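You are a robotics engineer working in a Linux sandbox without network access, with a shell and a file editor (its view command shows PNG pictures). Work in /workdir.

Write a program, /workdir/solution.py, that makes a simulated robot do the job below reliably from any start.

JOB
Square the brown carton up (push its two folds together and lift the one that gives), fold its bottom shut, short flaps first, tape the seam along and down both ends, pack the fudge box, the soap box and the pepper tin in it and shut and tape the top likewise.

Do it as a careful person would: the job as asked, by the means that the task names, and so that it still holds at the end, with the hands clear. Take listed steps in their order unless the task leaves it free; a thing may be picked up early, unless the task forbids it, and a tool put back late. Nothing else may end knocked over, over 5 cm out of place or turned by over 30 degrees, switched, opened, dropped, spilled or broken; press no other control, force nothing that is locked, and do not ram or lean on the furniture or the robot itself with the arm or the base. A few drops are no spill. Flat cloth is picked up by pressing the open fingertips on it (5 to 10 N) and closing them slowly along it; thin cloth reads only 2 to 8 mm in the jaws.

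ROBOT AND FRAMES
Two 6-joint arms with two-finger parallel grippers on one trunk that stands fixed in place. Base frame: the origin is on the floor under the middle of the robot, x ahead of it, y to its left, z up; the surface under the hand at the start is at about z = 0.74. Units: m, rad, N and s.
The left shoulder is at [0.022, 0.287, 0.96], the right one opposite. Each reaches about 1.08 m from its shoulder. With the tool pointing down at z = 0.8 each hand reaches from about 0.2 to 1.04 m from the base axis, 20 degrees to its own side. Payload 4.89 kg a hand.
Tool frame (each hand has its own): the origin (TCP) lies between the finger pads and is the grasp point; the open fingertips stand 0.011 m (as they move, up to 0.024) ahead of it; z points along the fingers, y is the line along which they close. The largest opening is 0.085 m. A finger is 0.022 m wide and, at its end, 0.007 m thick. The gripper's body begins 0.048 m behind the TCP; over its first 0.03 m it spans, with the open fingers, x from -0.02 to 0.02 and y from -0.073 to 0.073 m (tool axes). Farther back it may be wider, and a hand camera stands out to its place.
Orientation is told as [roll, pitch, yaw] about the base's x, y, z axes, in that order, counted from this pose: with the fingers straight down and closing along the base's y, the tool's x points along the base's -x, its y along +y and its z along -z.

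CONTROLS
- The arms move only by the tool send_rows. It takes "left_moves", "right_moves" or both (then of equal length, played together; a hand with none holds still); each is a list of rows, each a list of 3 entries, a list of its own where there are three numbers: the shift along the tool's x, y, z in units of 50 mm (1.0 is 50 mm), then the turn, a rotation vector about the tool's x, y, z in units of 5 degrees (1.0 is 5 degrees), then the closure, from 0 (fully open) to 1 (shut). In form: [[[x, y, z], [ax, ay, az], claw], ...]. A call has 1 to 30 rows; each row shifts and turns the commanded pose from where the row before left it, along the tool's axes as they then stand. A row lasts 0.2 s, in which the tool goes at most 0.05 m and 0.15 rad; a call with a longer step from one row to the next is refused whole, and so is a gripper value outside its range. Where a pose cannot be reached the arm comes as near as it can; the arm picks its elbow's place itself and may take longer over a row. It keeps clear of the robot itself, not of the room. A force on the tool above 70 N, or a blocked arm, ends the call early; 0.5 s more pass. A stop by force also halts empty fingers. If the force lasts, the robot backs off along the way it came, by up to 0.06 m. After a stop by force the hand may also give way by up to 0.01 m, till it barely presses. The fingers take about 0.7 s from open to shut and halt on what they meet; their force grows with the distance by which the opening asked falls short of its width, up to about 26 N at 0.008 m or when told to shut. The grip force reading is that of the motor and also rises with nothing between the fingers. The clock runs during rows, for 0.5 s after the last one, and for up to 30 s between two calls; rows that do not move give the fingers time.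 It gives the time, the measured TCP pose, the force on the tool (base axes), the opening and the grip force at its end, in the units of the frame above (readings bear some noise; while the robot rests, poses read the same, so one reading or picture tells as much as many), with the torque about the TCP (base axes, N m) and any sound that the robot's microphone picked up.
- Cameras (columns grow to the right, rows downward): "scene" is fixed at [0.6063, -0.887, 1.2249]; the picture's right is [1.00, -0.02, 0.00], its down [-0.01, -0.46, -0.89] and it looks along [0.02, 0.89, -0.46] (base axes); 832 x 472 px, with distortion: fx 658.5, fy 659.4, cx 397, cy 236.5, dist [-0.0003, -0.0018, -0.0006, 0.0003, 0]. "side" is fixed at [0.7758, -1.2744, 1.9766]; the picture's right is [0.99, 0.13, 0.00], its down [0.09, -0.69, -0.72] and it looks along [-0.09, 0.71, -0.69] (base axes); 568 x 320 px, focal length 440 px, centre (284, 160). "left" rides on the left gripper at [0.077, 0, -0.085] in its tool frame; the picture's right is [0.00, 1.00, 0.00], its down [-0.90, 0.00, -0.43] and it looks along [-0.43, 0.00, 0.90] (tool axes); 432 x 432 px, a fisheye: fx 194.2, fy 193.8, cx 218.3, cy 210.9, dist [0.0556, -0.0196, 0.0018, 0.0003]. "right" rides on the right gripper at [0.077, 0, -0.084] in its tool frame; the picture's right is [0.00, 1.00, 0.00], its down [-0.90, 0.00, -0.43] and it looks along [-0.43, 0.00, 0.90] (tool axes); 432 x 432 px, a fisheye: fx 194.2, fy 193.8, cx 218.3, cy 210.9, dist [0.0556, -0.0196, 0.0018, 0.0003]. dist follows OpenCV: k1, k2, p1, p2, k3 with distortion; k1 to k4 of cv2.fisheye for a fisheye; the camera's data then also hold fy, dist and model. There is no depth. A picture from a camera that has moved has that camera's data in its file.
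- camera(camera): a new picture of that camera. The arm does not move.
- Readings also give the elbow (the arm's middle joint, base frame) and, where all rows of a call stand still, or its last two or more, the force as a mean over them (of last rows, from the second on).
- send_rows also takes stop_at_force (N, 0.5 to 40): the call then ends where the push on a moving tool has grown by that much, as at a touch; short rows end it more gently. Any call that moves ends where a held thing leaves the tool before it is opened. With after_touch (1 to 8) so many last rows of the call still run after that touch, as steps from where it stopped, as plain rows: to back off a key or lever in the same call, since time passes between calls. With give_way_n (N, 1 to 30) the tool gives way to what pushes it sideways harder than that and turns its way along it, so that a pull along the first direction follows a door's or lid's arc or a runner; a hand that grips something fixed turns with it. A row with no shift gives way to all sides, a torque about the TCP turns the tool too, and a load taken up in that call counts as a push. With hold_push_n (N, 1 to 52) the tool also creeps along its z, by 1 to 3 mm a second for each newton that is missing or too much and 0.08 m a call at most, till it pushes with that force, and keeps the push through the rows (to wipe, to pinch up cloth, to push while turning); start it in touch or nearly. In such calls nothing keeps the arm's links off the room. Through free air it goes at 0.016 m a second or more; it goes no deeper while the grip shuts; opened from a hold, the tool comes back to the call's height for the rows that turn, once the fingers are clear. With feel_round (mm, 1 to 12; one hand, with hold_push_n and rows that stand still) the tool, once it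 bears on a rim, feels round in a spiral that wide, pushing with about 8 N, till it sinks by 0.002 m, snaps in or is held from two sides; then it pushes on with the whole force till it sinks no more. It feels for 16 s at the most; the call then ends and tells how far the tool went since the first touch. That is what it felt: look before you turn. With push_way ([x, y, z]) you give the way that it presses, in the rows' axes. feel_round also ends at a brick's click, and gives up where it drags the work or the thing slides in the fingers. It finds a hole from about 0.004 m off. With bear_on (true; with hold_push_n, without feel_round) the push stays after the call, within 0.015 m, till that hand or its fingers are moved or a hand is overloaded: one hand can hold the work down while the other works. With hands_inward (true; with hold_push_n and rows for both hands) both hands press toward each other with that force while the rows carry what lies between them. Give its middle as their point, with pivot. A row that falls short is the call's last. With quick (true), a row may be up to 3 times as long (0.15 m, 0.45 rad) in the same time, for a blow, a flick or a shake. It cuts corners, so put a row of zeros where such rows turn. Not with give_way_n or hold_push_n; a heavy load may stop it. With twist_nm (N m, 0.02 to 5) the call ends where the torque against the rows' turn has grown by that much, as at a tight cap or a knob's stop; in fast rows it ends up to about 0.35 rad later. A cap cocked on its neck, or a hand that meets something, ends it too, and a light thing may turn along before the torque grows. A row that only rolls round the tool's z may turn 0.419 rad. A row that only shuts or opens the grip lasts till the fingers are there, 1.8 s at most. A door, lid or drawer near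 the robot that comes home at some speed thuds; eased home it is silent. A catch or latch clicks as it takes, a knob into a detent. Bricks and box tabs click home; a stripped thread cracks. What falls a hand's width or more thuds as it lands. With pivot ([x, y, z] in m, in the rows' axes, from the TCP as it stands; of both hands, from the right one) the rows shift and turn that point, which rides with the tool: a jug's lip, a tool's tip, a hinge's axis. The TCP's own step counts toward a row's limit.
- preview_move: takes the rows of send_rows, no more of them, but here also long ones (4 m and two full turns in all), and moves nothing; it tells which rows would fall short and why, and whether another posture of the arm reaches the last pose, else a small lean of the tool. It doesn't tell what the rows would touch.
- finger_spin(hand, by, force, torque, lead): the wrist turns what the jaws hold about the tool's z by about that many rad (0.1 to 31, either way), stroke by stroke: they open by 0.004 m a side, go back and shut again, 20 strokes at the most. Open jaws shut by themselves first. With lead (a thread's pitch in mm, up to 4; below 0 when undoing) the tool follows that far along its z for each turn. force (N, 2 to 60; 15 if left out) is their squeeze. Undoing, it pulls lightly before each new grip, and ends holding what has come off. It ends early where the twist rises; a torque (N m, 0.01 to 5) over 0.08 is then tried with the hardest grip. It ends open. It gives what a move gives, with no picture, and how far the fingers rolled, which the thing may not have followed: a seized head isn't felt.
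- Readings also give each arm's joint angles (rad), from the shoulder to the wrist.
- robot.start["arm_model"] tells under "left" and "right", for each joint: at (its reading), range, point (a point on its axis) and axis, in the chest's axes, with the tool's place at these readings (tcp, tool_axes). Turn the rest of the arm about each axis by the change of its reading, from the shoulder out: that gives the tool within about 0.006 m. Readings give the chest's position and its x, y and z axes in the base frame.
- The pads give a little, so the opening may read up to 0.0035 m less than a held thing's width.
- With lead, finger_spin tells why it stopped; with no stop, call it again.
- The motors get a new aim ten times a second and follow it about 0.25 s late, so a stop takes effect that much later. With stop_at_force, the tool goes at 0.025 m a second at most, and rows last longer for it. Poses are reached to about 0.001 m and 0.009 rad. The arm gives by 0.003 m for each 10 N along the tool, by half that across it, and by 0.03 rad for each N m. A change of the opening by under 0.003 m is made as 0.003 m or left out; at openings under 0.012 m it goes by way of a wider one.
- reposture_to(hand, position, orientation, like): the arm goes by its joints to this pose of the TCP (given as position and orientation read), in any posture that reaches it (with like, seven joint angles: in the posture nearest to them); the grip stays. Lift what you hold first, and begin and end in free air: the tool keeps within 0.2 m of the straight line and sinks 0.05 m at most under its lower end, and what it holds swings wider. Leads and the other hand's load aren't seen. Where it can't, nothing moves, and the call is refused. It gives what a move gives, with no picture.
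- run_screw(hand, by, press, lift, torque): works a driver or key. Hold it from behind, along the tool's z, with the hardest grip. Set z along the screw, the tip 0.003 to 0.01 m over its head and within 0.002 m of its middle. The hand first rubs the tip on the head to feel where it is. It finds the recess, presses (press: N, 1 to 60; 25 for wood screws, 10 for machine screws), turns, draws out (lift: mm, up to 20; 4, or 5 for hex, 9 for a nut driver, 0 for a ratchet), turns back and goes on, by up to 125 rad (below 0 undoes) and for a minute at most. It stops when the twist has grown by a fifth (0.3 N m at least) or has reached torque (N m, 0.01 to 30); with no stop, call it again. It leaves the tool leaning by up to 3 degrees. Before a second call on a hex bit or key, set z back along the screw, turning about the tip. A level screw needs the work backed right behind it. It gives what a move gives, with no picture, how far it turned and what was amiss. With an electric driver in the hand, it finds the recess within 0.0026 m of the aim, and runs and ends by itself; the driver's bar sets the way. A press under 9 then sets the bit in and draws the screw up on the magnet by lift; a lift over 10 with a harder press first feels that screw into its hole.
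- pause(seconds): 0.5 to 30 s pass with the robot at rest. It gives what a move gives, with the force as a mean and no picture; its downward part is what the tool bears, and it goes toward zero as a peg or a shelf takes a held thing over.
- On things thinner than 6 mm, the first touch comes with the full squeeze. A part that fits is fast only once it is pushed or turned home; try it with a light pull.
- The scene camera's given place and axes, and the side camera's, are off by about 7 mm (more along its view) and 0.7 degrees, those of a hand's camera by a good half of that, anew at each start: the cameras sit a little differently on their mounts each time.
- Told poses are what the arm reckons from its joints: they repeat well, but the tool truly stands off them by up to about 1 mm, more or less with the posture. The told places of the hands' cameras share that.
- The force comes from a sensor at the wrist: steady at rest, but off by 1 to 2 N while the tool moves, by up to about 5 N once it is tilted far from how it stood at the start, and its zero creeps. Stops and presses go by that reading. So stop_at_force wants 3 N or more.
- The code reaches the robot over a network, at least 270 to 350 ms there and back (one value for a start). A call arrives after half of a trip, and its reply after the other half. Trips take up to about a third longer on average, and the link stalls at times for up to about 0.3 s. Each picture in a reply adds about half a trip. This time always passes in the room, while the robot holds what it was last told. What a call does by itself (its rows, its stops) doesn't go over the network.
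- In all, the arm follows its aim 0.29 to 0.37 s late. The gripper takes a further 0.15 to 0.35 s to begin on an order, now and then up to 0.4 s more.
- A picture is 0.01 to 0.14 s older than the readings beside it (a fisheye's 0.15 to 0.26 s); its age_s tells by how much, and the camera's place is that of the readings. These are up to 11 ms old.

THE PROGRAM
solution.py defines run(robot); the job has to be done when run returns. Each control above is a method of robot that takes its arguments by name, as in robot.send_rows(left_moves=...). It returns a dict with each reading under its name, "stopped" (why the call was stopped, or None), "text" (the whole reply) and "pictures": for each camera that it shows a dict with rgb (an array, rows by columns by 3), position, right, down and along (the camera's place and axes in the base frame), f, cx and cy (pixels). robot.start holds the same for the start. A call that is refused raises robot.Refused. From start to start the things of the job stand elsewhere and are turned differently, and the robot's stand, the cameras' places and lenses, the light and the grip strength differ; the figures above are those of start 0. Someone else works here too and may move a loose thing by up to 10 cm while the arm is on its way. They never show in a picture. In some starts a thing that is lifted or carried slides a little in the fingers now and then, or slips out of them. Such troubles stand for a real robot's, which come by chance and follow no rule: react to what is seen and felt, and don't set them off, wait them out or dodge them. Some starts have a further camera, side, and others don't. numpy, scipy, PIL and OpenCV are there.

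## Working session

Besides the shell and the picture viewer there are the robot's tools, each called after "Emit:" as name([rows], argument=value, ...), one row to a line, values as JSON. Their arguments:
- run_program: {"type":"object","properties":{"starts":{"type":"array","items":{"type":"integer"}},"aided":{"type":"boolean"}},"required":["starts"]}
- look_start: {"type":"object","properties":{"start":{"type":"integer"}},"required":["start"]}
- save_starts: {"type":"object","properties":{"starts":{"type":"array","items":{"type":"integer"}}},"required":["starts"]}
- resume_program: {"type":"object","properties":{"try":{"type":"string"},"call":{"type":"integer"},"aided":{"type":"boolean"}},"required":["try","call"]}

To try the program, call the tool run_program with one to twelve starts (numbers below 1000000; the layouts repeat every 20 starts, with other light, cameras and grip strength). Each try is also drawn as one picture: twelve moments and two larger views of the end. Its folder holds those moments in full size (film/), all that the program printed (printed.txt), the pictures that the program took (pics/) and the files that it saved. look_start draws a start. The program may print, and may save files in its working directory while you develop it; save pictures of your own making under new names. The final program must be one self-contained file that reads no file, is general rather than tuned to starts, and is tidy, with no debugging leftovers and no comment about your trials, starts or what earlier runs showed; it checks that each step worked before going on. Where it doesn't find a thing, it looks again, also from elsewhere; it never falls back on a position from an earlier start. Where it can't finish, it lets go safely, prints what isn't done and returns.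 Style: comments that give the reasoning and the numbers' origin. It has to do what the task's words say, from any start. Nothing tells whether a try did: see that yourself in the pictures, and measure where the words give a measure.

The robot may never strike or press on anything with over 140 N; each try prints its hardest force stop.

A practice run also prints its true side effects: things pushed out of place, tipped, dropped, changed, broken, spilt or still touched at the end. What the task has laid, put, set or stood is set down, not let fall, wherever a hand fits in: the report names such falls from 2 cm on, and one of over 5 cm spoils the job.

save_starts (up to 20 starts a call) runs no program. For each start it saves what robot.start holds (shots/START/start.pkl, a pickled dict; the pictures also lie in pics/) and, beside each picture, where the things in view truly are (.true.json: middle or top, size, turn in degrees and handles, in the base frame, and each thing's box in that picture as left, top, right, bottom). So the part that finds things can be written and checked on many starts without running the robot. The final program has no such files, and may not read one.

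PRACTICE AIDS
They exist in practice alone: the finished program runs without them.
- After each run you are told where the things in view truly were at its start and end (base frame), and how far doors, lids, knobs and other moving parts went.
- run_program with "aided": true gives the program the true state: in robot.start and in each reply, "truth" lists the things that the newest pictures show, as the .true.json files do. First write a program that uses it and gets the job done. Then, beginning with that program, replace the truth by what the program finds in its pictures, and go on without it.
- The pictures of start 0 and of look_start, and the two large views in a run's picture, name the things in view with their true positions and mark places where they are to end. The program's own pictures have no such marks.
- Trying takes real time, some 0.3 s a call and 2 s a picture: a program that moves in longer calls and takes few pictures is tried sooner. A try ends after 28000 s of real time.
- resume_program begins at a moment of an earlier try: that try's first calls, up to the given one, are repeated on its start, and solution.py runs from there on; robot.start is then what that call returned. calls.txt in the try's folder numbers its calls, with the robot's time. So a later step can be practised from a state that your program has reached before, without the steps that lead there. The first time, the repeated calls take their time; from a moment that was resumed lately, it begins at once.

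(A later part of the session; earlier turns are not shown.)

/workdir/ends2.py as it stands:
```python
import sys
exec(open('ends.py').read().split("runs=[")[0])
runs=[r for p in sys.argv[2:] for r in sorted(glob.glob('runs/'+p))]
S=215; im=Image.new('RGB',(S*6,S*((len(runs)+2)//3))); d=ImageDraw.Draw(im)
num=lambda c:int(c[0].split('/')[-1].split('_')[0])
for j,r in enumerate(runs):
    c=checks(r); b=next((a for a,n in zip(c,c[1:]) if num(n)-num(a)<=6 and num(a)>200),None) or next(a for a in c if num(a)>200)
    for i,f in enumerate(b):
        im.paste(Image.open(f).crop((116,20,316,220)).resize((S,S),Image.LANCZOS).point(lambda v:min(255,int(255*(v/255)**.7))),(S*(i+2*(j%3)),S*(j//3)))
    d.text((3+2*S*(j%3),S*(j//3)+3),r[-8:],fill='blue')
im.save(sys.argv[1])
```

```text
truly, at the end (base frame, m): brown carton middle [0.656, -0.026, 0.792], turned -26.0 degrees; fudge box middle [0.618, -0.106, 0.761], turned 60.0 degrees; brown carton inside top [0.617, -0.104, 0.748], turned -26.0 degrees; soap box middle [0.602, -0.135, 0.796], turned 64.0 degrees; pepper tin middle [0.638, -0.063, 0.799], turned -105.0 degrees; brown carton left top flap middle [0.547, -0.069, 0.839], turned to 90.1 degrees (shut 90.0, open 0.0); brown carton right top flap middle [0.688, -0.139, 0.839], turned to 90.7 degrees (shut 90.0, open 0.0); brown carton back top flap middle [0.599, -0.143, 0.843], turned to 90.1 degrees (shut 90.0, open 0.0); brown carton front top flap middle [0.636, -0.065, 0.843], turned to 90.3 degrees (shut 90.0, open 0.0); brown carton left wall middle [0.508, -0.05, 0.792], turned to 89.5 degrees (shut 90.0, open 0.0); brown carton right wall middle [0.727, -0.158, 0.792], turned to 89.5 degrees (shut 90.0, open 0.0); brown carton back wall middle [0.579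, -0.182, 0.792], turned to 90.5 degrees (shut 90.0, open 0.0); brown carton left bottom flap middle [0.547, -0.069, 0.745], turned to 89.8 degrees (shut 90.0, open 0.0); brown carton back bottom flap middle [0.599, -0.143, 0.742], turned to 90.0 degrees (shut 90.0, open 0.0); red tape gun middle [0.875, -0.308, 0.769], turned 43.0 degrees; brown carton front bottom flap middle [0.636, -0.065, 0.742], turned to 90.0 degrees (shut 90.0, open 0.0)
truly, parts that move: brown carton front bottom flap turns from 90 (shut) to 0 (open) degrees: 0 at the start, 0 to 90.4 on the way, 90 at the end; brown carton left bottom flap turns from 90 (shut) to 0 (open) degrees: 0 at the start, 0 to 154.7 on the way, 89.8 at the end; brown carton back bottom flap turns from 90 (shut) to 0 (open) degrees: 0 at the start, 0 to 90.3 on the way, 90 at the end; brown carton left wall turns from 90 (shut) to 0 (open) degrees: 2 at the start, 2 to 133 on the way, 89.5 at the end; brown carton back wall turns from 90 (shut) to 0 (open) degrees: 178 at the start, 47 to 178 on the way, 90.5 at the end; brown carton right bottom flap turns from 90 (shut) to 0 (open) degrees: -0 at the start, -0 to 146.9 on the way, 89.7 at the end; brown carton right wall turns from 90 (shut) to 0 (open) degrees: 2 at the start, 2 to 133 on the way, 89.5 at the end; brown carton left top flap turns from 90 (shut) to 0 (open) degrees: 0 at the start, 0 to 148.8 on the way, 90.1 at the end
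pack, try 1: the fudge box has turned in the fingers
pack, try 1: what the hand held has left it
The carton is packed and taped shut.

start 710: the program ran to its end; ended at 1008 s after 475 calls; force stops 0; side effects: none; picture: runs/062_start710/film.png
truly, at the start (base frame, m): brown carton middle [0.598, 0.018, 0.742], turned -45.0 degrees; fudge box middle [0.35, 0.138, 0.767], turned -45.0 degrees; brown carton inside top [0.566, -0.014, 0.828], turned -45.0 degrees; soap box middle [0.428, 0.216, 0.766], turned -45.0 degrees; pepper tin middle [0.506, 0.293, 0.768], turned -45.0 degrees; open gear bag middle [0.619, 0.456, 0.794]; brown carton back bottom flap middle [0.651, -0.169, 0.752], turned to 0.0 degrees (shut 90.0, open 0.0); brown carton front bottom flap middle [0.531, -0.049, 0.742], turned to 0.0 degrees (shut 90.0, open 0.0); brown carton left bottom flap middle [0.509, -0.021, 0.749], turned to 0.0 degrees (shut 90.0, open 0.0); narrow board middle [0.428, 0.216, 0.744], turned -45.0 degrees; brown carton right bottom flap middle [0.679, -0.191, 0.745], turned to -0.0 degrees (shut 90.0, open 0.0); carton leaflet middle [0.873, 0.258, 0.873], turned -45.0 degrees; brown carton back wall middle [0.718, -0.102, 0.752], turned to 178.0 degrees (shut 90.0, open 0.0); brown carton left top flap middle [0.636, 0.106, 0.749], turned to 0.0 degrees (shut 90.0, open 0.0); brown carton left wall middle [0.573, 0.043, 0.749], turned to 2.0 degrees (shut 90.0, open 0.0); brown carton front top flap middle [0.664, 0.084, 0.742], turned to 0.0 degrees (shut 90.0, open 0.0)
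truly, at the end (base frame, m): brown carton middle [0.653, 0.04, 0.792], turned -26.0 degrees; fudge box middle [0.615, -0.039, 0.761], turned -116.0 degrees; brown carton inside top [0.615, -0.038, 0.748], turned -26.0 degrees; soap box middle [0.598, -0.071, 0.796], turned -116.0 degrees; pepper tin middle [0.631, -0.003, 0.799], turned 34.0 degrees; brown carton left top flap middle [0.544, -0.004, 0.838], turned to 90.9 degrees (shut 90.0, open 0.0); brown carton right top flap middle [0.686, -0.072, 0.838], turned to 91.1 degrees (shut 90.0, open 0.0); brown carton back top flap middle [0.596, -0.078, 0.843], turned to 90.1 degrees (shut 90.0, open 0.0); brown carton front top flap middle [0.634, 0.001, 0.843], turned to 90.3 degrees (shut 90.0, open 0.0); brown carton left wall middle [0.505, 0.015, 0.792], turned to 89.7 degrees (shut 90.0, open 0.0); brown carton right wall middle [0.725, -0.091, 0.792], turned to 89.7 degrees (shut 90.0, open 0.0); brown carton back wall middle [0.578, -0.116, 0.792], turned to 90.3 degrees (shut 90.0, open 0.0); brown carton left bottom flap middle [0.544, -0.004, 0.746], turned to 90.9 degrees (shut 90.0, open 0.0); brown carton back bottom flap middle [0.596, -0.078, 0.742], turned to 90.0 degrees (shut 90.0, open 0.0); narrow board middle [0.428, 0.216, 0.744], turned -45.0 degrees; brown carton front bottom flap middle [0.634, 0.001, 0.742], turned to 90.0 degrees (shut 90.0, open 0.0)
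truly, parts that move: brown carton back bottom flap turns from 90 (shut) to 0 (open) degrees: 0 at the start, 0 to 90.3 on the way, 90 at the end; brown carton front bottom flap turns from 90 (shut) to 0 (open) degrees: 0 at the start, 0 to 90.3 on the way, 90 at the end; brown carton left bottom flap turns from 90 (shut) to 0 (open) degrees: 0 at the start, 0 to 156.6 on the way, 90.9 at the end; brown carton right bottom flap turns from 90 (shut) to 0 (open) degrees: -0 at the start, -0 to 145.2 on the way, 89.7 at the end; brown carton back wall turns from 90 (shut) to 0 (open) degrees: 178 at the start, 47 to 178 on the way, 90.3 at the end; brown carton left top flap turns from 90 (shut) to 0 (open) degrees: 0 at the start, 0 to 150.3 on the way, 90.9 at the end; brown carton left wall turns from 90 (shut) to 0 (open) degrees: 2 at the start, 2 to 133 on the way, 89.7 at the end; brown carton front top flap turns from 90 (shut) to 0 (open) degrees: 0 at the start, -0.1 to 90.3 on the way, 90.3 at the end
The carton is packed and taped shut.

start 711: the program ran to its end; ended at 1071 s after 513 calls; force stops 0; side effects: none; picture: runs/062_start711/film.png
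truly, at the start (base frame, m): brown carton middle [0.612, -0.04, 0.742], turned -41.0 degrees; fudge box middle [0.35, 0.058, 0.767], turned -52.0 degrees; brown carton inside top [0.583, -0.073, 0.828], turned -41.0 degrees; soap box middle [0.437, 0.125, 0.766], turned -52.0 degrees; pepper tin middle [0.524, 0.193, 0.768], turned -52.0 degrees; open gear bag middle [0.619, 0.386, 0.794]; carton leaflet middle [0.856, 0.191, 0.873], turned -47.0 degrees; brown carton left top flap middle [0.645, 0.051, 0.749], turned to 0.0 degrees (shut 90.0, open 0.0); brown carton back bottom flap middle [0.678, -0.222, 0.752], turned to 0.0 degrees (shut 90.0, open 0.0); brown carton right bottom flap middle [0.707, -0.243, 0.745], turned to -0.0 degrees (shut 90.0, open 0.0); brown carton front top flap middle [0.674, 0.031, 0.742], turned to 0.0 degrees (shut 90.0, open 0.0); brown carton front bottom flap middle [0.55, -0.11, 0.742], turned to 0.0 degrees (shut 90.0, open 0.0); brown carton left bottom flap middle [0.527, -0.084, 0.749], turned to 0.0 degrees (shut 90.0, open 0.0); brown carton back wall middle [0.74, -0.152, 0.752], turned to 178.0 degrees (shut 90.0, open 0.0); narrow board middle [0.437, 0.125, 0.744], turned -52.0 degrees; brown carton left wall middle [0.586, -0.016, 0.749], turned to 2.0 degrees (shut 90.0, open 0.0)
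truly, at the end (base frame, m): brown carton middle [0.655, -0.029, 0.792], turned -25.0 degrees; fudge box middle [0.62, -0.106, 0.761], turned -115.0 degrees; brown carton inside top [0.619, -0.108, 0.748], turned -25.0 degrees; soap box middle [0.604, -0.137, 0.796], turned -115.0 degrees; pepper tin middle [0.635, -0.071, 0.799], turned 38.0 degrees; brown carton left top flap middle [0.546, -0.075, 0.839], turned to 90.3 degrees (shut 90.0, open 0.0); brown carton right top flap middle [0.69, -0.14, 0.838], turned to 90.9 degrees (shut 90.0, open 0.0); brown carton back top flap middle [0.599, -0.147, 0.843], turned to 90.1 degrees (shut 90.0, open 0.0); brown carton front top flap middle [0.637, -0.068, 0.843], turned to 90.3 degrees (shut 90.0, open 0.0); brown carton left wall middle [0.507, -0.057, 0.792], turned to 90.3 degrees (shut 90.0, open 0.0); brown carton right wall middle [0.729, -0.159, 0.792], turned to 90.3 degrees (shut 90.0, open 0.0); brown carton back wall middle [0.581, -0.186, 0.792], turned to 89.7 degrees (shut 90.0, open 0.0); brown carton left bottom flap middle [0.546, -0.075, 0.745], turned to 89.7 degrees (shut 90.0, open 0.0); brown carton right bottom flap middle [0.69, -0.14, 0.746], turned to 90.3 degrees (shut 90.0, open 0.0); red tape gun middle [0.85, -0.293, 0.769], turned 34.0 degrees; narrow board middle [0.435, 0.131, 0.744], turned -53.0 degrees
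truly, parts that move: brown carton left top flap turns from 90 (shut) to 0 (open) degrees: 0 at the start, 0 to 149.1 on the way, 90.3 at the end; brown carton back bottom flap turns from 90 (shut) to 0 (open) degrees: 0 at the start, -0.2 to 90.4 on the way, 90 at the end; brown carton right bottom flap turns from 90 (shut) to 0 (open) degrees: -0 at the start, -0 to 155.8 on the way, 90.3 at the end; brown carton front top flap turns from 90 (shut) to 0 (open) degrees: 0 at the start, 0 to 90.3 on the way, 90.3 at the end; brown carton front bottom flap turns from 90 (shut) to 0 (open) degrees: 0 at the start, 0 to 90.4 on the way, 90 at the end; brown carton left bottom flap turns from 90 (shut) to 0 (open) degrees: 0 at the start, 0 to 146 on the way, 89.7 at the end; brown carton back wall turns from 90 (shut) to 0 (open) degrees: 178 at the start, 46 to 178 on the way, 89.7 at the end; brown carton left wall turns from 90 (shut) to 0 (open) degrees: 2 at the start, 2 to 134 on the way, 90.3 at the end
The carton is packed and taped shut.

start 712: the program ran to its end; ended at 1088 s after 500 calls; force stops 0; side effects: none; picture: runs/062_start712/film.png
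truly, at the start (base frame, m): brown carton middle [0.624, -0.042, 0.742], turned -55.0 degrees; fudge box middle [0.403, 0.072, 0.767], turned -44.0 degrees; brown carton inside top [0.587, -0.068, 0.828], turned -55.0 degrees; soap box middle [0.479, 0.152, 0.766], turned -44.0 degrees; pepper tin middle [0.556, 0.231, 0.768], turned -44.0 degrees; brown carton back bottom flap middle [0.644, -0.235, 0.752], turned to 0.0 degrees (shut 90.0, open 0.0); brown carton right bottom flap middle [0.668, -0.262, 0.745], turned to -0.0 degrees (shut 90.0, open 0.0); brown carton back wall middle [0.721, -0.182, 0.752], turned to 178.0 degrees (shut 90.0, open 0.0); brown carton front bottom flap middle [0.547, -0.096, 0.742], turned to 0.0 degrees (shut 90.0, open 0.0); brown carton left bottom flap middle [0.53, -0.065, 0.749], turned to 0.0 degrees (shut 90.0, open 0.0); brown carton left wall middle [0.604, -0.014, 0.749], turned to 2.0 degrees (shut 90.0, open 0.0); brown carton back top flap middle [0.798, -0.128, 0.752], turned to 0.0 degrees (shut 90.0, open 0.0); brown carton front top flap middle [0.701, 0.011, 0.742], turned to 0.0 degrees (shut 90.0, open 0.0); brown carton left top flap middle [0.677, 0.038, 0.749], turned to 0.0 degrees (shut 90.0, open 0.0); narrow board middle [0.479, 0.152, 0.744], turned -44.0 degrees; open gear bag middle [0.654, 0.421, 0.794]
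truly, at the end (base frame, m): brown carton middle [0.697, 0.008, 0.792], turned -24.0 degrees; fudge box middle [0.658, -0.072, 0.761], turned -114.0 degrees; brown carton inside top [0.661, -0.071, 0.748], turned -24.0 degrees; soap box middle [0.643, -0.103, 0.796], turned -114.0 degrees; pepper tin middle [0.679, -0.037, 0.799], turned 40.0 degrees; brown carton left top flap middle [0.588, -0.039, 0.839], turned to 90.5 degrees (shut 90.0, open 0.0); brown carton right top flap middle [0.732, -0.103, 0.838], turned to 91.0 degrees (shut 90.0, open 0.0); brown carton back top flap middle [0.641, -0.11, 0.843], turned to 90.1 degrees (shut 90.0, open 0.0); brown carton front top flap middle [0.679, -0.031, 0.843], turned to 90.3 degrees (shut 90.0, open 0.0); brown carton left wall middle [0.549, -0.021, 0.792], turned to 90.6 degrees (shut 90.0, open 0.0); brown carton right wall middle [0.771, -0.121, 0.792], turned to 90.6 degrees (shut 90.0, open 0.0); brown carton back wall middle [0.624, -0.15, 0.792], turned to 89.4 degrees (shut 90.0, open 0.0); brown carton left bottom flap middle [0.588, -0.039, 0.745], turned to 89.7 degrees (shut 90.0, open 0.0); narrow board middle [0.479, 0.152, 0.744], turned -44.0 degrees; brown carton back bottom flap middle [0.641, -0.11, 0.742], turned to 90.0 degrees (shut 90.0, open 0.0); brown carton front bottom flap middle [0.679, -0.031, 0.742], turned to 90.0 degrees (shut 90.0, open 0.0)
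truly, parts that move: brown carton back bottom flap turns from 90 (shut) to 0 (open) degrees: 0 at the start, -2.1 to 90.3 on the way, 90 at the end; brown carton right bottom flap turns from 90 (shut) to 0 (open) degrees: -0 at the start, -0 to 151 on the way, 89.7 at the end; brown carton back wall turns from 90 (shut) to 0 (open) degrees: 178 at the start, 45 to 178 on the way, 89.4 at the end; brown carton front bottom flap turns from 90 (shut) to 0 (open) degrees: 0 at the start, 0 to 90.3 on the way, 90 at the end; brown carton left bottom flap turns from 90 (shut) to 0 (open) degrees: 0 at the start, 0 to 149.6 on the way, 89.7 at the end; brown carton left wall turns from 90 (shut) to 0 (open) degrees: 2 at the start, 2 to 135 on the way, 90.6 at the end; brown carton back top flap turns from 90 (shut) to 0 (open) degrees: 0 at the start, 0 to 90.3 on the way, 90.1 at the end; brown carton front top flap turns from 90 (shut) to 0 (open) degrees: 0 at the start, -2.4 to 90.3 on the way, 90.3 at the end
The carton is packed and taped shut.

start 714: the program ran to its end; ended at 1003 s after 482 calls; force stops 0; side effects: none; picture: runs/062_start714/film.png
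truly, at the start (base frame, m): brown carton middle [0.598, -0.119, 0.742], turned -33.0 degrees; fudge box middle [0.374, 0.03, 0.767], turned -43.0 degrees; brown carton inside top [0.574, -0.156, 0.828], turned -33.0 degrees; soap box middle [0.449, 0.111, 0.766], turned -43.0 degrees; pepper tin middle [0.524, 0.192, 0.768], turned -43.0 degrees; brown carton back bottom flap middle [0.689, -0.29, 0.752], turned to 0.0 degrees (shut 90.0, open 0.0); brown carton right bottom flap middle [0.72, -0.306, 0.745], turned to -0.0 degrees (shut 90.0, open 0.0); open gear bag middle [0.654, 0.35, 0.794]; brown carton back wall middle [0.74, -0.212, 0.752], turned to 178.0 degrees (shut 90.0, open 0.0); brown carton front bottom flap middle [0.547, -0.197, 0.742], turned to 0.0 degrees (shut 90.0, open 0.0); brown carton right wall middle [0.77, -0.231, 0.745], turned to 2.0 degrees (shut 90.0, open 0.0); brown carton left bottom flap middle [0.52, -0.175, 0.749], turned to 0.0 degrees (shut 90.0, open 0.0); carton leaflet middle [0.9, 0.144, 0.873], turned -45.0 degrees; brown carton left wall middle [0.569, -0.099, 0.749], turned to 2.0 degrees (shut 90.0, open 0.0); narrow board middle [0.449, 0.111, 0.744], turned -43.0 degrees; brown carton back top flap middle [0.792, -0.133, 0.752], turned to 0.0 degrees (shut 90.0, open 0.0)
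truly, at the end (base frame, m): brown carton middle [0.656, -0.064, 0.792], turned -31.0 degrees; fudge box middle [0.611, -0.14, 0.761], turned -120.0 degrees; brown carton inside top [0.612, -0.139, 0.748], turned -31.0 degrees; soap box middle [0.593, -0.171, 0.796], turned -120.0 degrees; pepper tin middle [0.632, -0.108, 0.799], turned 46.0 degrees; brown carton left top flap middle [0.545, -0.099, 0.838], turned to 91.0 degrees (shut 90.0, open 0.0); brown carton right top flap middle [0.68, -0.18, 0.839], turned to 90.4 degrees (shut 90.0, open 0.0); brown carton back top flap middle [0.591, -0.177, 0.843], turned to 90.1 degrees (shut 90.0, open 0.0); brown carton front top flap middle [0.634, -0.101, 0.843], turned to 90.3 degrees (shut 90.0, open 0.0); brown carton left wall middle [0.508, -0.077, 0.792], turned to 89.3 degrees (shut 90.0, open 0.0); brown carton right wall middle [0.717, -0.202, 0.792], turned to 89.3 degrees (shut 90.0, open 0.0); brown carton back wall middle [0.569, -0.215, 0.792], turned to 90.7 degrees (shut 90.0, open 0.0); brown carton left bottom flap middle [0.545, -0.099, 0.745], turned to 89.7 degrees (shut 90.0, open 0.0); narrow board middle [0.449, 0.111, 0.744], turned -43.0 degrees; brown carton back bottom flap middle [0.591, -0.177, 0.742], turned to 90.0 degrees (shut 90.0, open 0.0); brown carton front bottom flap middle [0.634, -0.101, 0.742], turned to 90.0 degrees (shut 90.0, open 0.0)
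truly, parts that move: brown carton back bottom flap turns from 90 (shut) to 0 (open) degrees: 0 at the start, 0 to 90.3 on the way, 90 at the end; brown carton right bottom flap turns from 90 (shut) to 0 (open) degrees: -0 at the start, -0 to 160.5 on the way, 93 at the end; brown carton back wall turns from 90 (shut) to 0 (open) degrees: 178 at the start, 46.5 to 178 on the way, 90.7 at the end; brown carton front bottom flap turns from 90 (shut) to 0 (open) degrees: 0 at the start, 0 to 90.3 on the way, 90 at the end; brown carton right wall turns from 90 (shut) to 0 (open) degrees: 2 at the start, 2 to 133.5 on the way, 89.3 at the end; brown carton left bottom flap turns from 90 (shut) to 0 (open) degrees: 0 at the start, 0 to 143 on the way, 89.7 at the end; brown carton left wall turns from 90 (shut) to 0 (open) degrees: 2 at the start, 2 to 133.5 on the way, 89.3 at the end; brown carton back top flap turns from 90 (shut) to 0 (open) degrees: 0 at the start, -1.6 to 90.3 on the way, 90.1 at the end
The carton is packed and taped shut.

start 717: the program ran to its end; ended at 1173 s after 562 calls; force stops 0; side effects: none; picture: runs/062_start717/film.png
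truly, at the start (base frame, m): brown carton middle [0.647, -0.104, 0.742], turned -39.0 degrees; fudge box middle [0.404, 0.011, 0.767], turned -41.0 degrees; brown carton inside top [0.619, -0.139, 0.828], turned -39.0 degrees; soap box middle [0.476, 0.095, 0.766], turned -41.0 degrees; pepper tin middle [0.548, 0.178, 0.768], turned -41.0 degrees; open gear bag middle [0.654, 0.35, 0.794]; brown carton front bottom flap middle [0.588, -0.177, 0.742], turned to 0.0 degrees (shut 90.0, open 0.0); brown carton left bottom flap middle [0.563, -0.152, 0.749], turned to 0.0 degrees (shut 90.0, open 0.0); brown carton back bottom flap middle [0.72, -0.284, 0.752], turned to 0.0 degrees (shut 90.0, open 0.0); narrow board middle [0.476, 0.095, 0.744], turned -41.0 degrees; brown carton right bottom flap middle [0.75, -0.303, 0.745], turned to -0.0 degrees (shut 90.0, open 0.0); carton leaflet middle [0.901, 0.126, 0.873], turned -40.0 degrees; brown carton left top flap middle [0.677, -0.012, 0.749], turned to 0.0 degrees (shut 90.0, open 0.0); brown carton left wall middle [0.62, -0.082, 0.749], turned to 2.0 degrees (shut 90.0, open 0.0); brown carton back wall middle [0.779, -0.211, 0.752], turned to 178.0 degrees (shut 90.0, open 0.0); brown carton front top flap middle [0.706, -0.031, 0.742], turned to 0.0 degrees (shut 90.0, open 0.0)
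truly, at the end (base frame, m): brown carton middle [0.689, -0.064, 0.792], turned -23.0 degrees; fudge box middle [0.654, -0.143, 0.761], turned -114.0 degrees; brown carton inside top [0.655, -0.144, 0.748], turned -23.0 degrees; soap box middle [0.64, -0.173, 0.796], turned -114.0 degrees; pepper tin middle [0.668, -0.108, 0.799], turned 67.0 degrees; brown carton left top flap middle [0.581, -0.114, 0.838], turned to 91.2 degrees (shut 90.0, open 0.0); brown carton right top flap middle [0.727, -0.173, 0.839], turned to 90.7 degrees (shut 90.0, open 0.0); brown carton back top flap middle [0.635, -0.183, 0.843], turned to 90.1 degrees (shut 90.0, open 0.0); brown carton front top flap middle [0.672, -0.104, 0.843], turned to 90.3 degrees (shut 90.0, open 0.0); brown carton left wall middle [0.541, -0.096, 0.792], turned to 91.0 degrees (shut 90.0, open 0.0); brown carton right wall middle [0.766, -0.191, 0.792], turned to 91.0 degrees (shut 90.0, open 0.0); brown carton back wall middle [0.619, -0.223, 0.792], turned to 89.0 degrees (shut 90.0, open 0.0); brown carton left bottom flap middle [0.581, -0.114, 0.748], turned to 93.0 degrees (shut 90.0, open 0.0); narrow board middle [0.476, 0.095, 0.744], turned -41.0 degrees; brown carton back bottom flap middle [0.635, -0.183, 0.742], turned to 90.0 degrees (shut 90.0, open 0.0); brown carton front bottom flap middle [0.672, -0.104, 0.742], turned to 90.0 degrees (shut 90.0, open 0.0)
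truly, parts that move: brown carton front bottom flap turns from 90 (shut) to 0 (open) degrees: 0 at the start, 0 to 90.3 on the way, 90 at the end; brown carton left bottom flap turns from 90 (shut) to 0 (open) degrees: 0 at the start, 0 to 160.3 on the way, 93 at the end; brown carton back bottom flap turns from 90 (shut) to 0 (open) degrees: 0 at the start, -0.9 to 90.3 on the way, 90 at the end; brown carton right bottom flap turns from 90 (shut) to 0 (open) degrees: -0 at the start, -0 to 143.5 on the way, 89.7 at the end; brown carton left top flap turns from 90 (shut) to 0 (open) degrees: 0 at the start, 0 to 150.9 on the way, 91.2 at the end; brown carton left wall turns from 90 (shut) to 0 (open) degrees: 2 at the start, 2 to 135 on the way, 91 at the end; brown carton back wall turns from 90 (shut) to 0 (open) degrees: 178 at the start, 45 to 178 on the way, 89 at the end; brown carton front top flap turns from 90 (shut) to 0 (open) degrees: 0 at the start, 0 to 90.3 on the way, 90.3 at the end
pack, try 1: what the hand held has left it
return gun, try 1: what the hand held has left it
The carton is packed and taped shut.

start 719: the program ran to its end; ended at 1089 s after 498 calls; force stops 0; side effects: none; picture: runs/062_start719/film.png
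truly, at the start (base frame, m): brown carton middle [0.611, -0.194, 0.742], turned -30.0 degrees; fudge box middle [0.392, 0.031, 0.767], turned -63.0 degrees; brown carton inside top [0.589, -0.233, 0.828], turned -30.0 degrees; soap box middle [0.49, 0.081, 0.766], turned -63.0 degrees; pepper tin middle [0.588, 0.132, 0.768], turned -63.0 degrees; open gear bag middle [0.654, 0.28, 0.794]; brown carton back bottom flap middle [0.71, -0.361, 0.752], turned to 0.0 degrees (shut 90.0, open 0.0); brown carton front bottom flap middle [0.564, -0.275, 0.742], turned to 0.0 degrees (shut 90.0, open 0.0); brown carton left bottom flap middle [0.536, -0.254, 0.749], turned to 0.0 degrees (shut 90.0, open 0.0); brown carton back wall middle [0.758, -0.281, 0.752], turned to 178.0 degrees (shut 90.0, open 0.0); narrow board middle [0.49, 0.081, 0.744], turned -63.0 degrees; brown carton left wall middle [0.581, -0.177, 0.749], turned to 2.0 degrees (shut 90.0, open 0.0); brown carton back top flap middle [0.805, -0.2, 0.752], turned to 0.0 degrees (shut 90.0, open 0.0); brown carton front top flap middle [0.659, -0.114, 0.742], turned to 0.0 degrees (shut 90.0, open 0.0); carton leaflet middle [0.928, 0.088, 0.873], turned -44.0 degrees; brown carton left top flap middle [0.627, -0.099, 0.749], turned to 0.0 degrees (shut 90.0, open 0.0)
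truly, at the end (base frame, m): brown carton middle [0.683, -0.125, 0.792], turned -27.0 degrees; fudge box middle [0.646, -0.204, 0.761], turned -117.0 degrees; brown carton inside top [0.644, -0.202, 0.748], turned -27.0 degrees; soap box middle [0.63, -0.236, 0.796], turned -117.0 degrees; pepper tin middle [0.663, -0.166, 0.799], turned 31.0 degrees; brown carton left top flap middle [0.576, -0.167, 0.839], turned to 90.3 degrees (shut 90.0, open 0.0); brown carton right top flap middle [0.716, -0.24, 0.839], turned to 90.8 degrees (shut 90.0, open 0.0); brown carton back top flap middle [0.628, -0.243, 0.843], turned to 89.9 degrees (shut 90.0, open 0.0); brown carton front top flap middle [0.663, -0.163, 0.843], turned to 90.3 degrees (shut 90.0, open 0.0); brown carton left wall middle [0.537, -0.149, 0.792], turned to 88.4 degrees (shut 90.0, open 0.0); brown carton right wall middle [0.755, -0.258, 0.792], turned to 88.4 degrees (shut 90.0, open 0.0); brown carton back wall middle [0.609, -0.282, 0.792], turned to 91.6 degrees (shut 90.0, open 0.0); brown carton left bottom flap middle [0.576, -0.167, 0.745], turned to 89.7 degrees (shut 90.0, open 0.0); brown carton back bottom flap middle [0.628, -0.243, 0.742], turned to 90.0 degrees (shut 90.0, open 0.0); narrow board middle [0.49, 0.081, 0.744], turned -63.0 degrees; brown carton front bottom flap middle [0.663, -0.163, 0.742], turned to 90.0 degrees (shut 90.0, open 0.0)
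truly, parts that move: brown carton back bottom flap turns from 90 (shut) to 0 (open) degrees: 0 at the start, 0 to 90.3 on the way, 90 at the end; brown carton front bottom flap turns from 90 (shut) to 0 (open) degrees: 0 at the start, 0 to 90.3 on the way, 90 at the end; brown carton left bottom flap turns from 90 (shut) to 0 (open) degrees: 0 at the start, 0 to 151.7 on the way, 89.7 at the end; brown carton back wall turns from 90 (shut) to 0 (open) degrees: 178 at the start, 46.9 to 178 on the way, 91.6 at the end; brown carton left wall turns from 90 (shut) to 0 (open) degrees: 2 at the start, 2 to 133.1 on the way, 88.4 at the end; brown carton back top flap turns from 90 (shut) to 0 (open) degrees: 0 at the start, 0 to 90.3 on the way, 89.9 at the end; brown carton front top flap turns from 90 (shut) to 0 (open) degrees: 0 at the start, -0.1 to 90.3 on the way, 90.3 at the end; brown carton left top flap turns from 90 (shut) to 0 (open) degrees: 0 at the start, 0 to 149.3 on the way, 90.3 at the end
The carton is packed and taped shut.
```

```bash
cd /workdir; cat ends.py | head -40; python3 ends.py v/a.png '062_start70*'; python3 ends.py v/b.png '062_start71*'; python3 ends2.py v/c.png '062_*'
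```

```text
import sys,glob,json,numpy as np
from PIL import Image,ImageDraw
def checks(run):
    out=[]
    for f in sorted(glob.glob(run+'/pics/*_left.json'),key=lambda f:int(f.split('/')[-1].split('_')[0])):
        n=int(f.split('/')[-1].split('_')[0]); g=f'{run}/pics/{n+1:03d}_right.json'
        try: a,b=json.load(open(f)),json.load(open(g))
        except FileNotFoundError: continue
        u,v=(np.array(x['along'][:2]) for x in (a,b))
        if min(np.linalg.norm(u),np.linalg.norm(v))>.25 and u@v/np.linalg.norm(u)/np.linalg.norm(v)<-.9 and a['position'][2]>1.05: out.append((f[:-4]+'png',g[:-4]+'png'))
    return out
runs=[r for p in sys.argv[2:] for r in sorted(glob.glob('runs/'+p))]
S=250; im=Image.new('RGB',(S*6,S*len(runs))); d=ImageDraw.Draw(im)
for j,r in enumerate(runs):
    c=checks(r); print(r,[x[0].split('/')[-1] for x in c])
    for i,f in enumerate([*c[0],*c[-1]] if c else []):
        im.paste(Image.open(f).crop((126,20,306,200)).resize((S,S),Image.LANCZOS).point(lambda v:min(255,int(255*(v/255)**.7))),(S*i,S*j))
    s=Image.open(sorted(glob.glob(r+'/film/*.png'))[-1]); im.paste(s.resize((2*S,int(2*S*s.height/s.width))).crop((0,20,2*S,20+S)).point(lambda v:min(255,int(255*(v/255)**.7))),(4*S,S*j)); d.text((3,S*j+3),r[-8:],fill='yellow')
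im.save(sys.argv[1])
runs/062_start700 ['122_left.png', '139_left.png', '276_left.png', '281_left.png', '299_left.png', '337_left.png', '351_left.png', '360_left.png', '394_left.png', '433_left.png', '448_left.png', '580_left.png']
runs/062_start701 ['103_left.png', '120_left.png', '256_left.png', '260_left.png', '278_left.png', '317_left.png', '331_left.png', '339_left.png', '397_left.png', '412_left.png', '542_left.png']
runs/062_start703 ['103_left.png', '120_left.png', '253_left.png', '258_left.png', '276_left.png', '315_left.png', '328_left.png', '337_left.png', '394_left.png', '409_left.png', '537_left.png']
runs/062_start705 ['101_left.png', '118_left.png', '259_left.png', '263_left.png', '281_left.png', '321_left.png', '335_left.png', '343_left.png', '400_left.png', '415_left.png', '550_left.png']
runs/062_start706 ['119_left.png', '138_left.png', '323_left.png', '327_left.png', '345_left.png', '384_left.png', '401_left.png', '415_left.png', '424_left.png', '480_left.png', '495_left.png', '736_left.png']
runs/062_start708 ['104_left.png', '121_left.png', '259_left.png', '263_left.png', '281_left.png', '320_left.png', '334_left.png', '348_left.png', '362_left.png', '370_left.png', '447_left.png', '462_left.png', '593_left.png']
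runs/062_start710 ['084_left.png', '102_left.png', '240_left.png', '245_left.png', '263_left.png', '302_left.png', '316_left.png', '324_left.png', '381_left.png', '397_left.png', '527_left.png']
runs/062_start711 ['123_left.png', '140_left.png', '277_left.png', '281_left.png', '299_left.png', '338_left.png', '351_left.png', '360_left.png', '417_left.png', '432_left.png', '566_left.png']
runs/062_start712 ['103_left.png', '120_left.png', '260_left.png', '264_left.png', '285_left.png', '324_left.png', '337_left.png', '346_left.png', '403_left.png', '418_left.png', '554_left.png']
runs/062_start714 ['104_left.png', '121_left.png', '261_left.png', '265_left.png', '304_left.png', '318_left.png', '327_left.png', '345_left.png', '384_left.png', '399_left.png', '534_left.png']
runs/062_start717 ['146_left.png', '162_left.png', '296_left.png', '300_left.png', '318_left.png', '356_left.png', '373_left.png', '387_left.png', '395_left.png', '452_left.png', '467_left.png', '617_left.png']
runs/062_start719 ['103_left.png', '120_left.png', '259_left.png', '263_left.png', '282_left.png', '320_left.png', '334_left.png', '343_left.png', '361_left.png', '400_left.png', '415_left.png', '551_left.png']
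```

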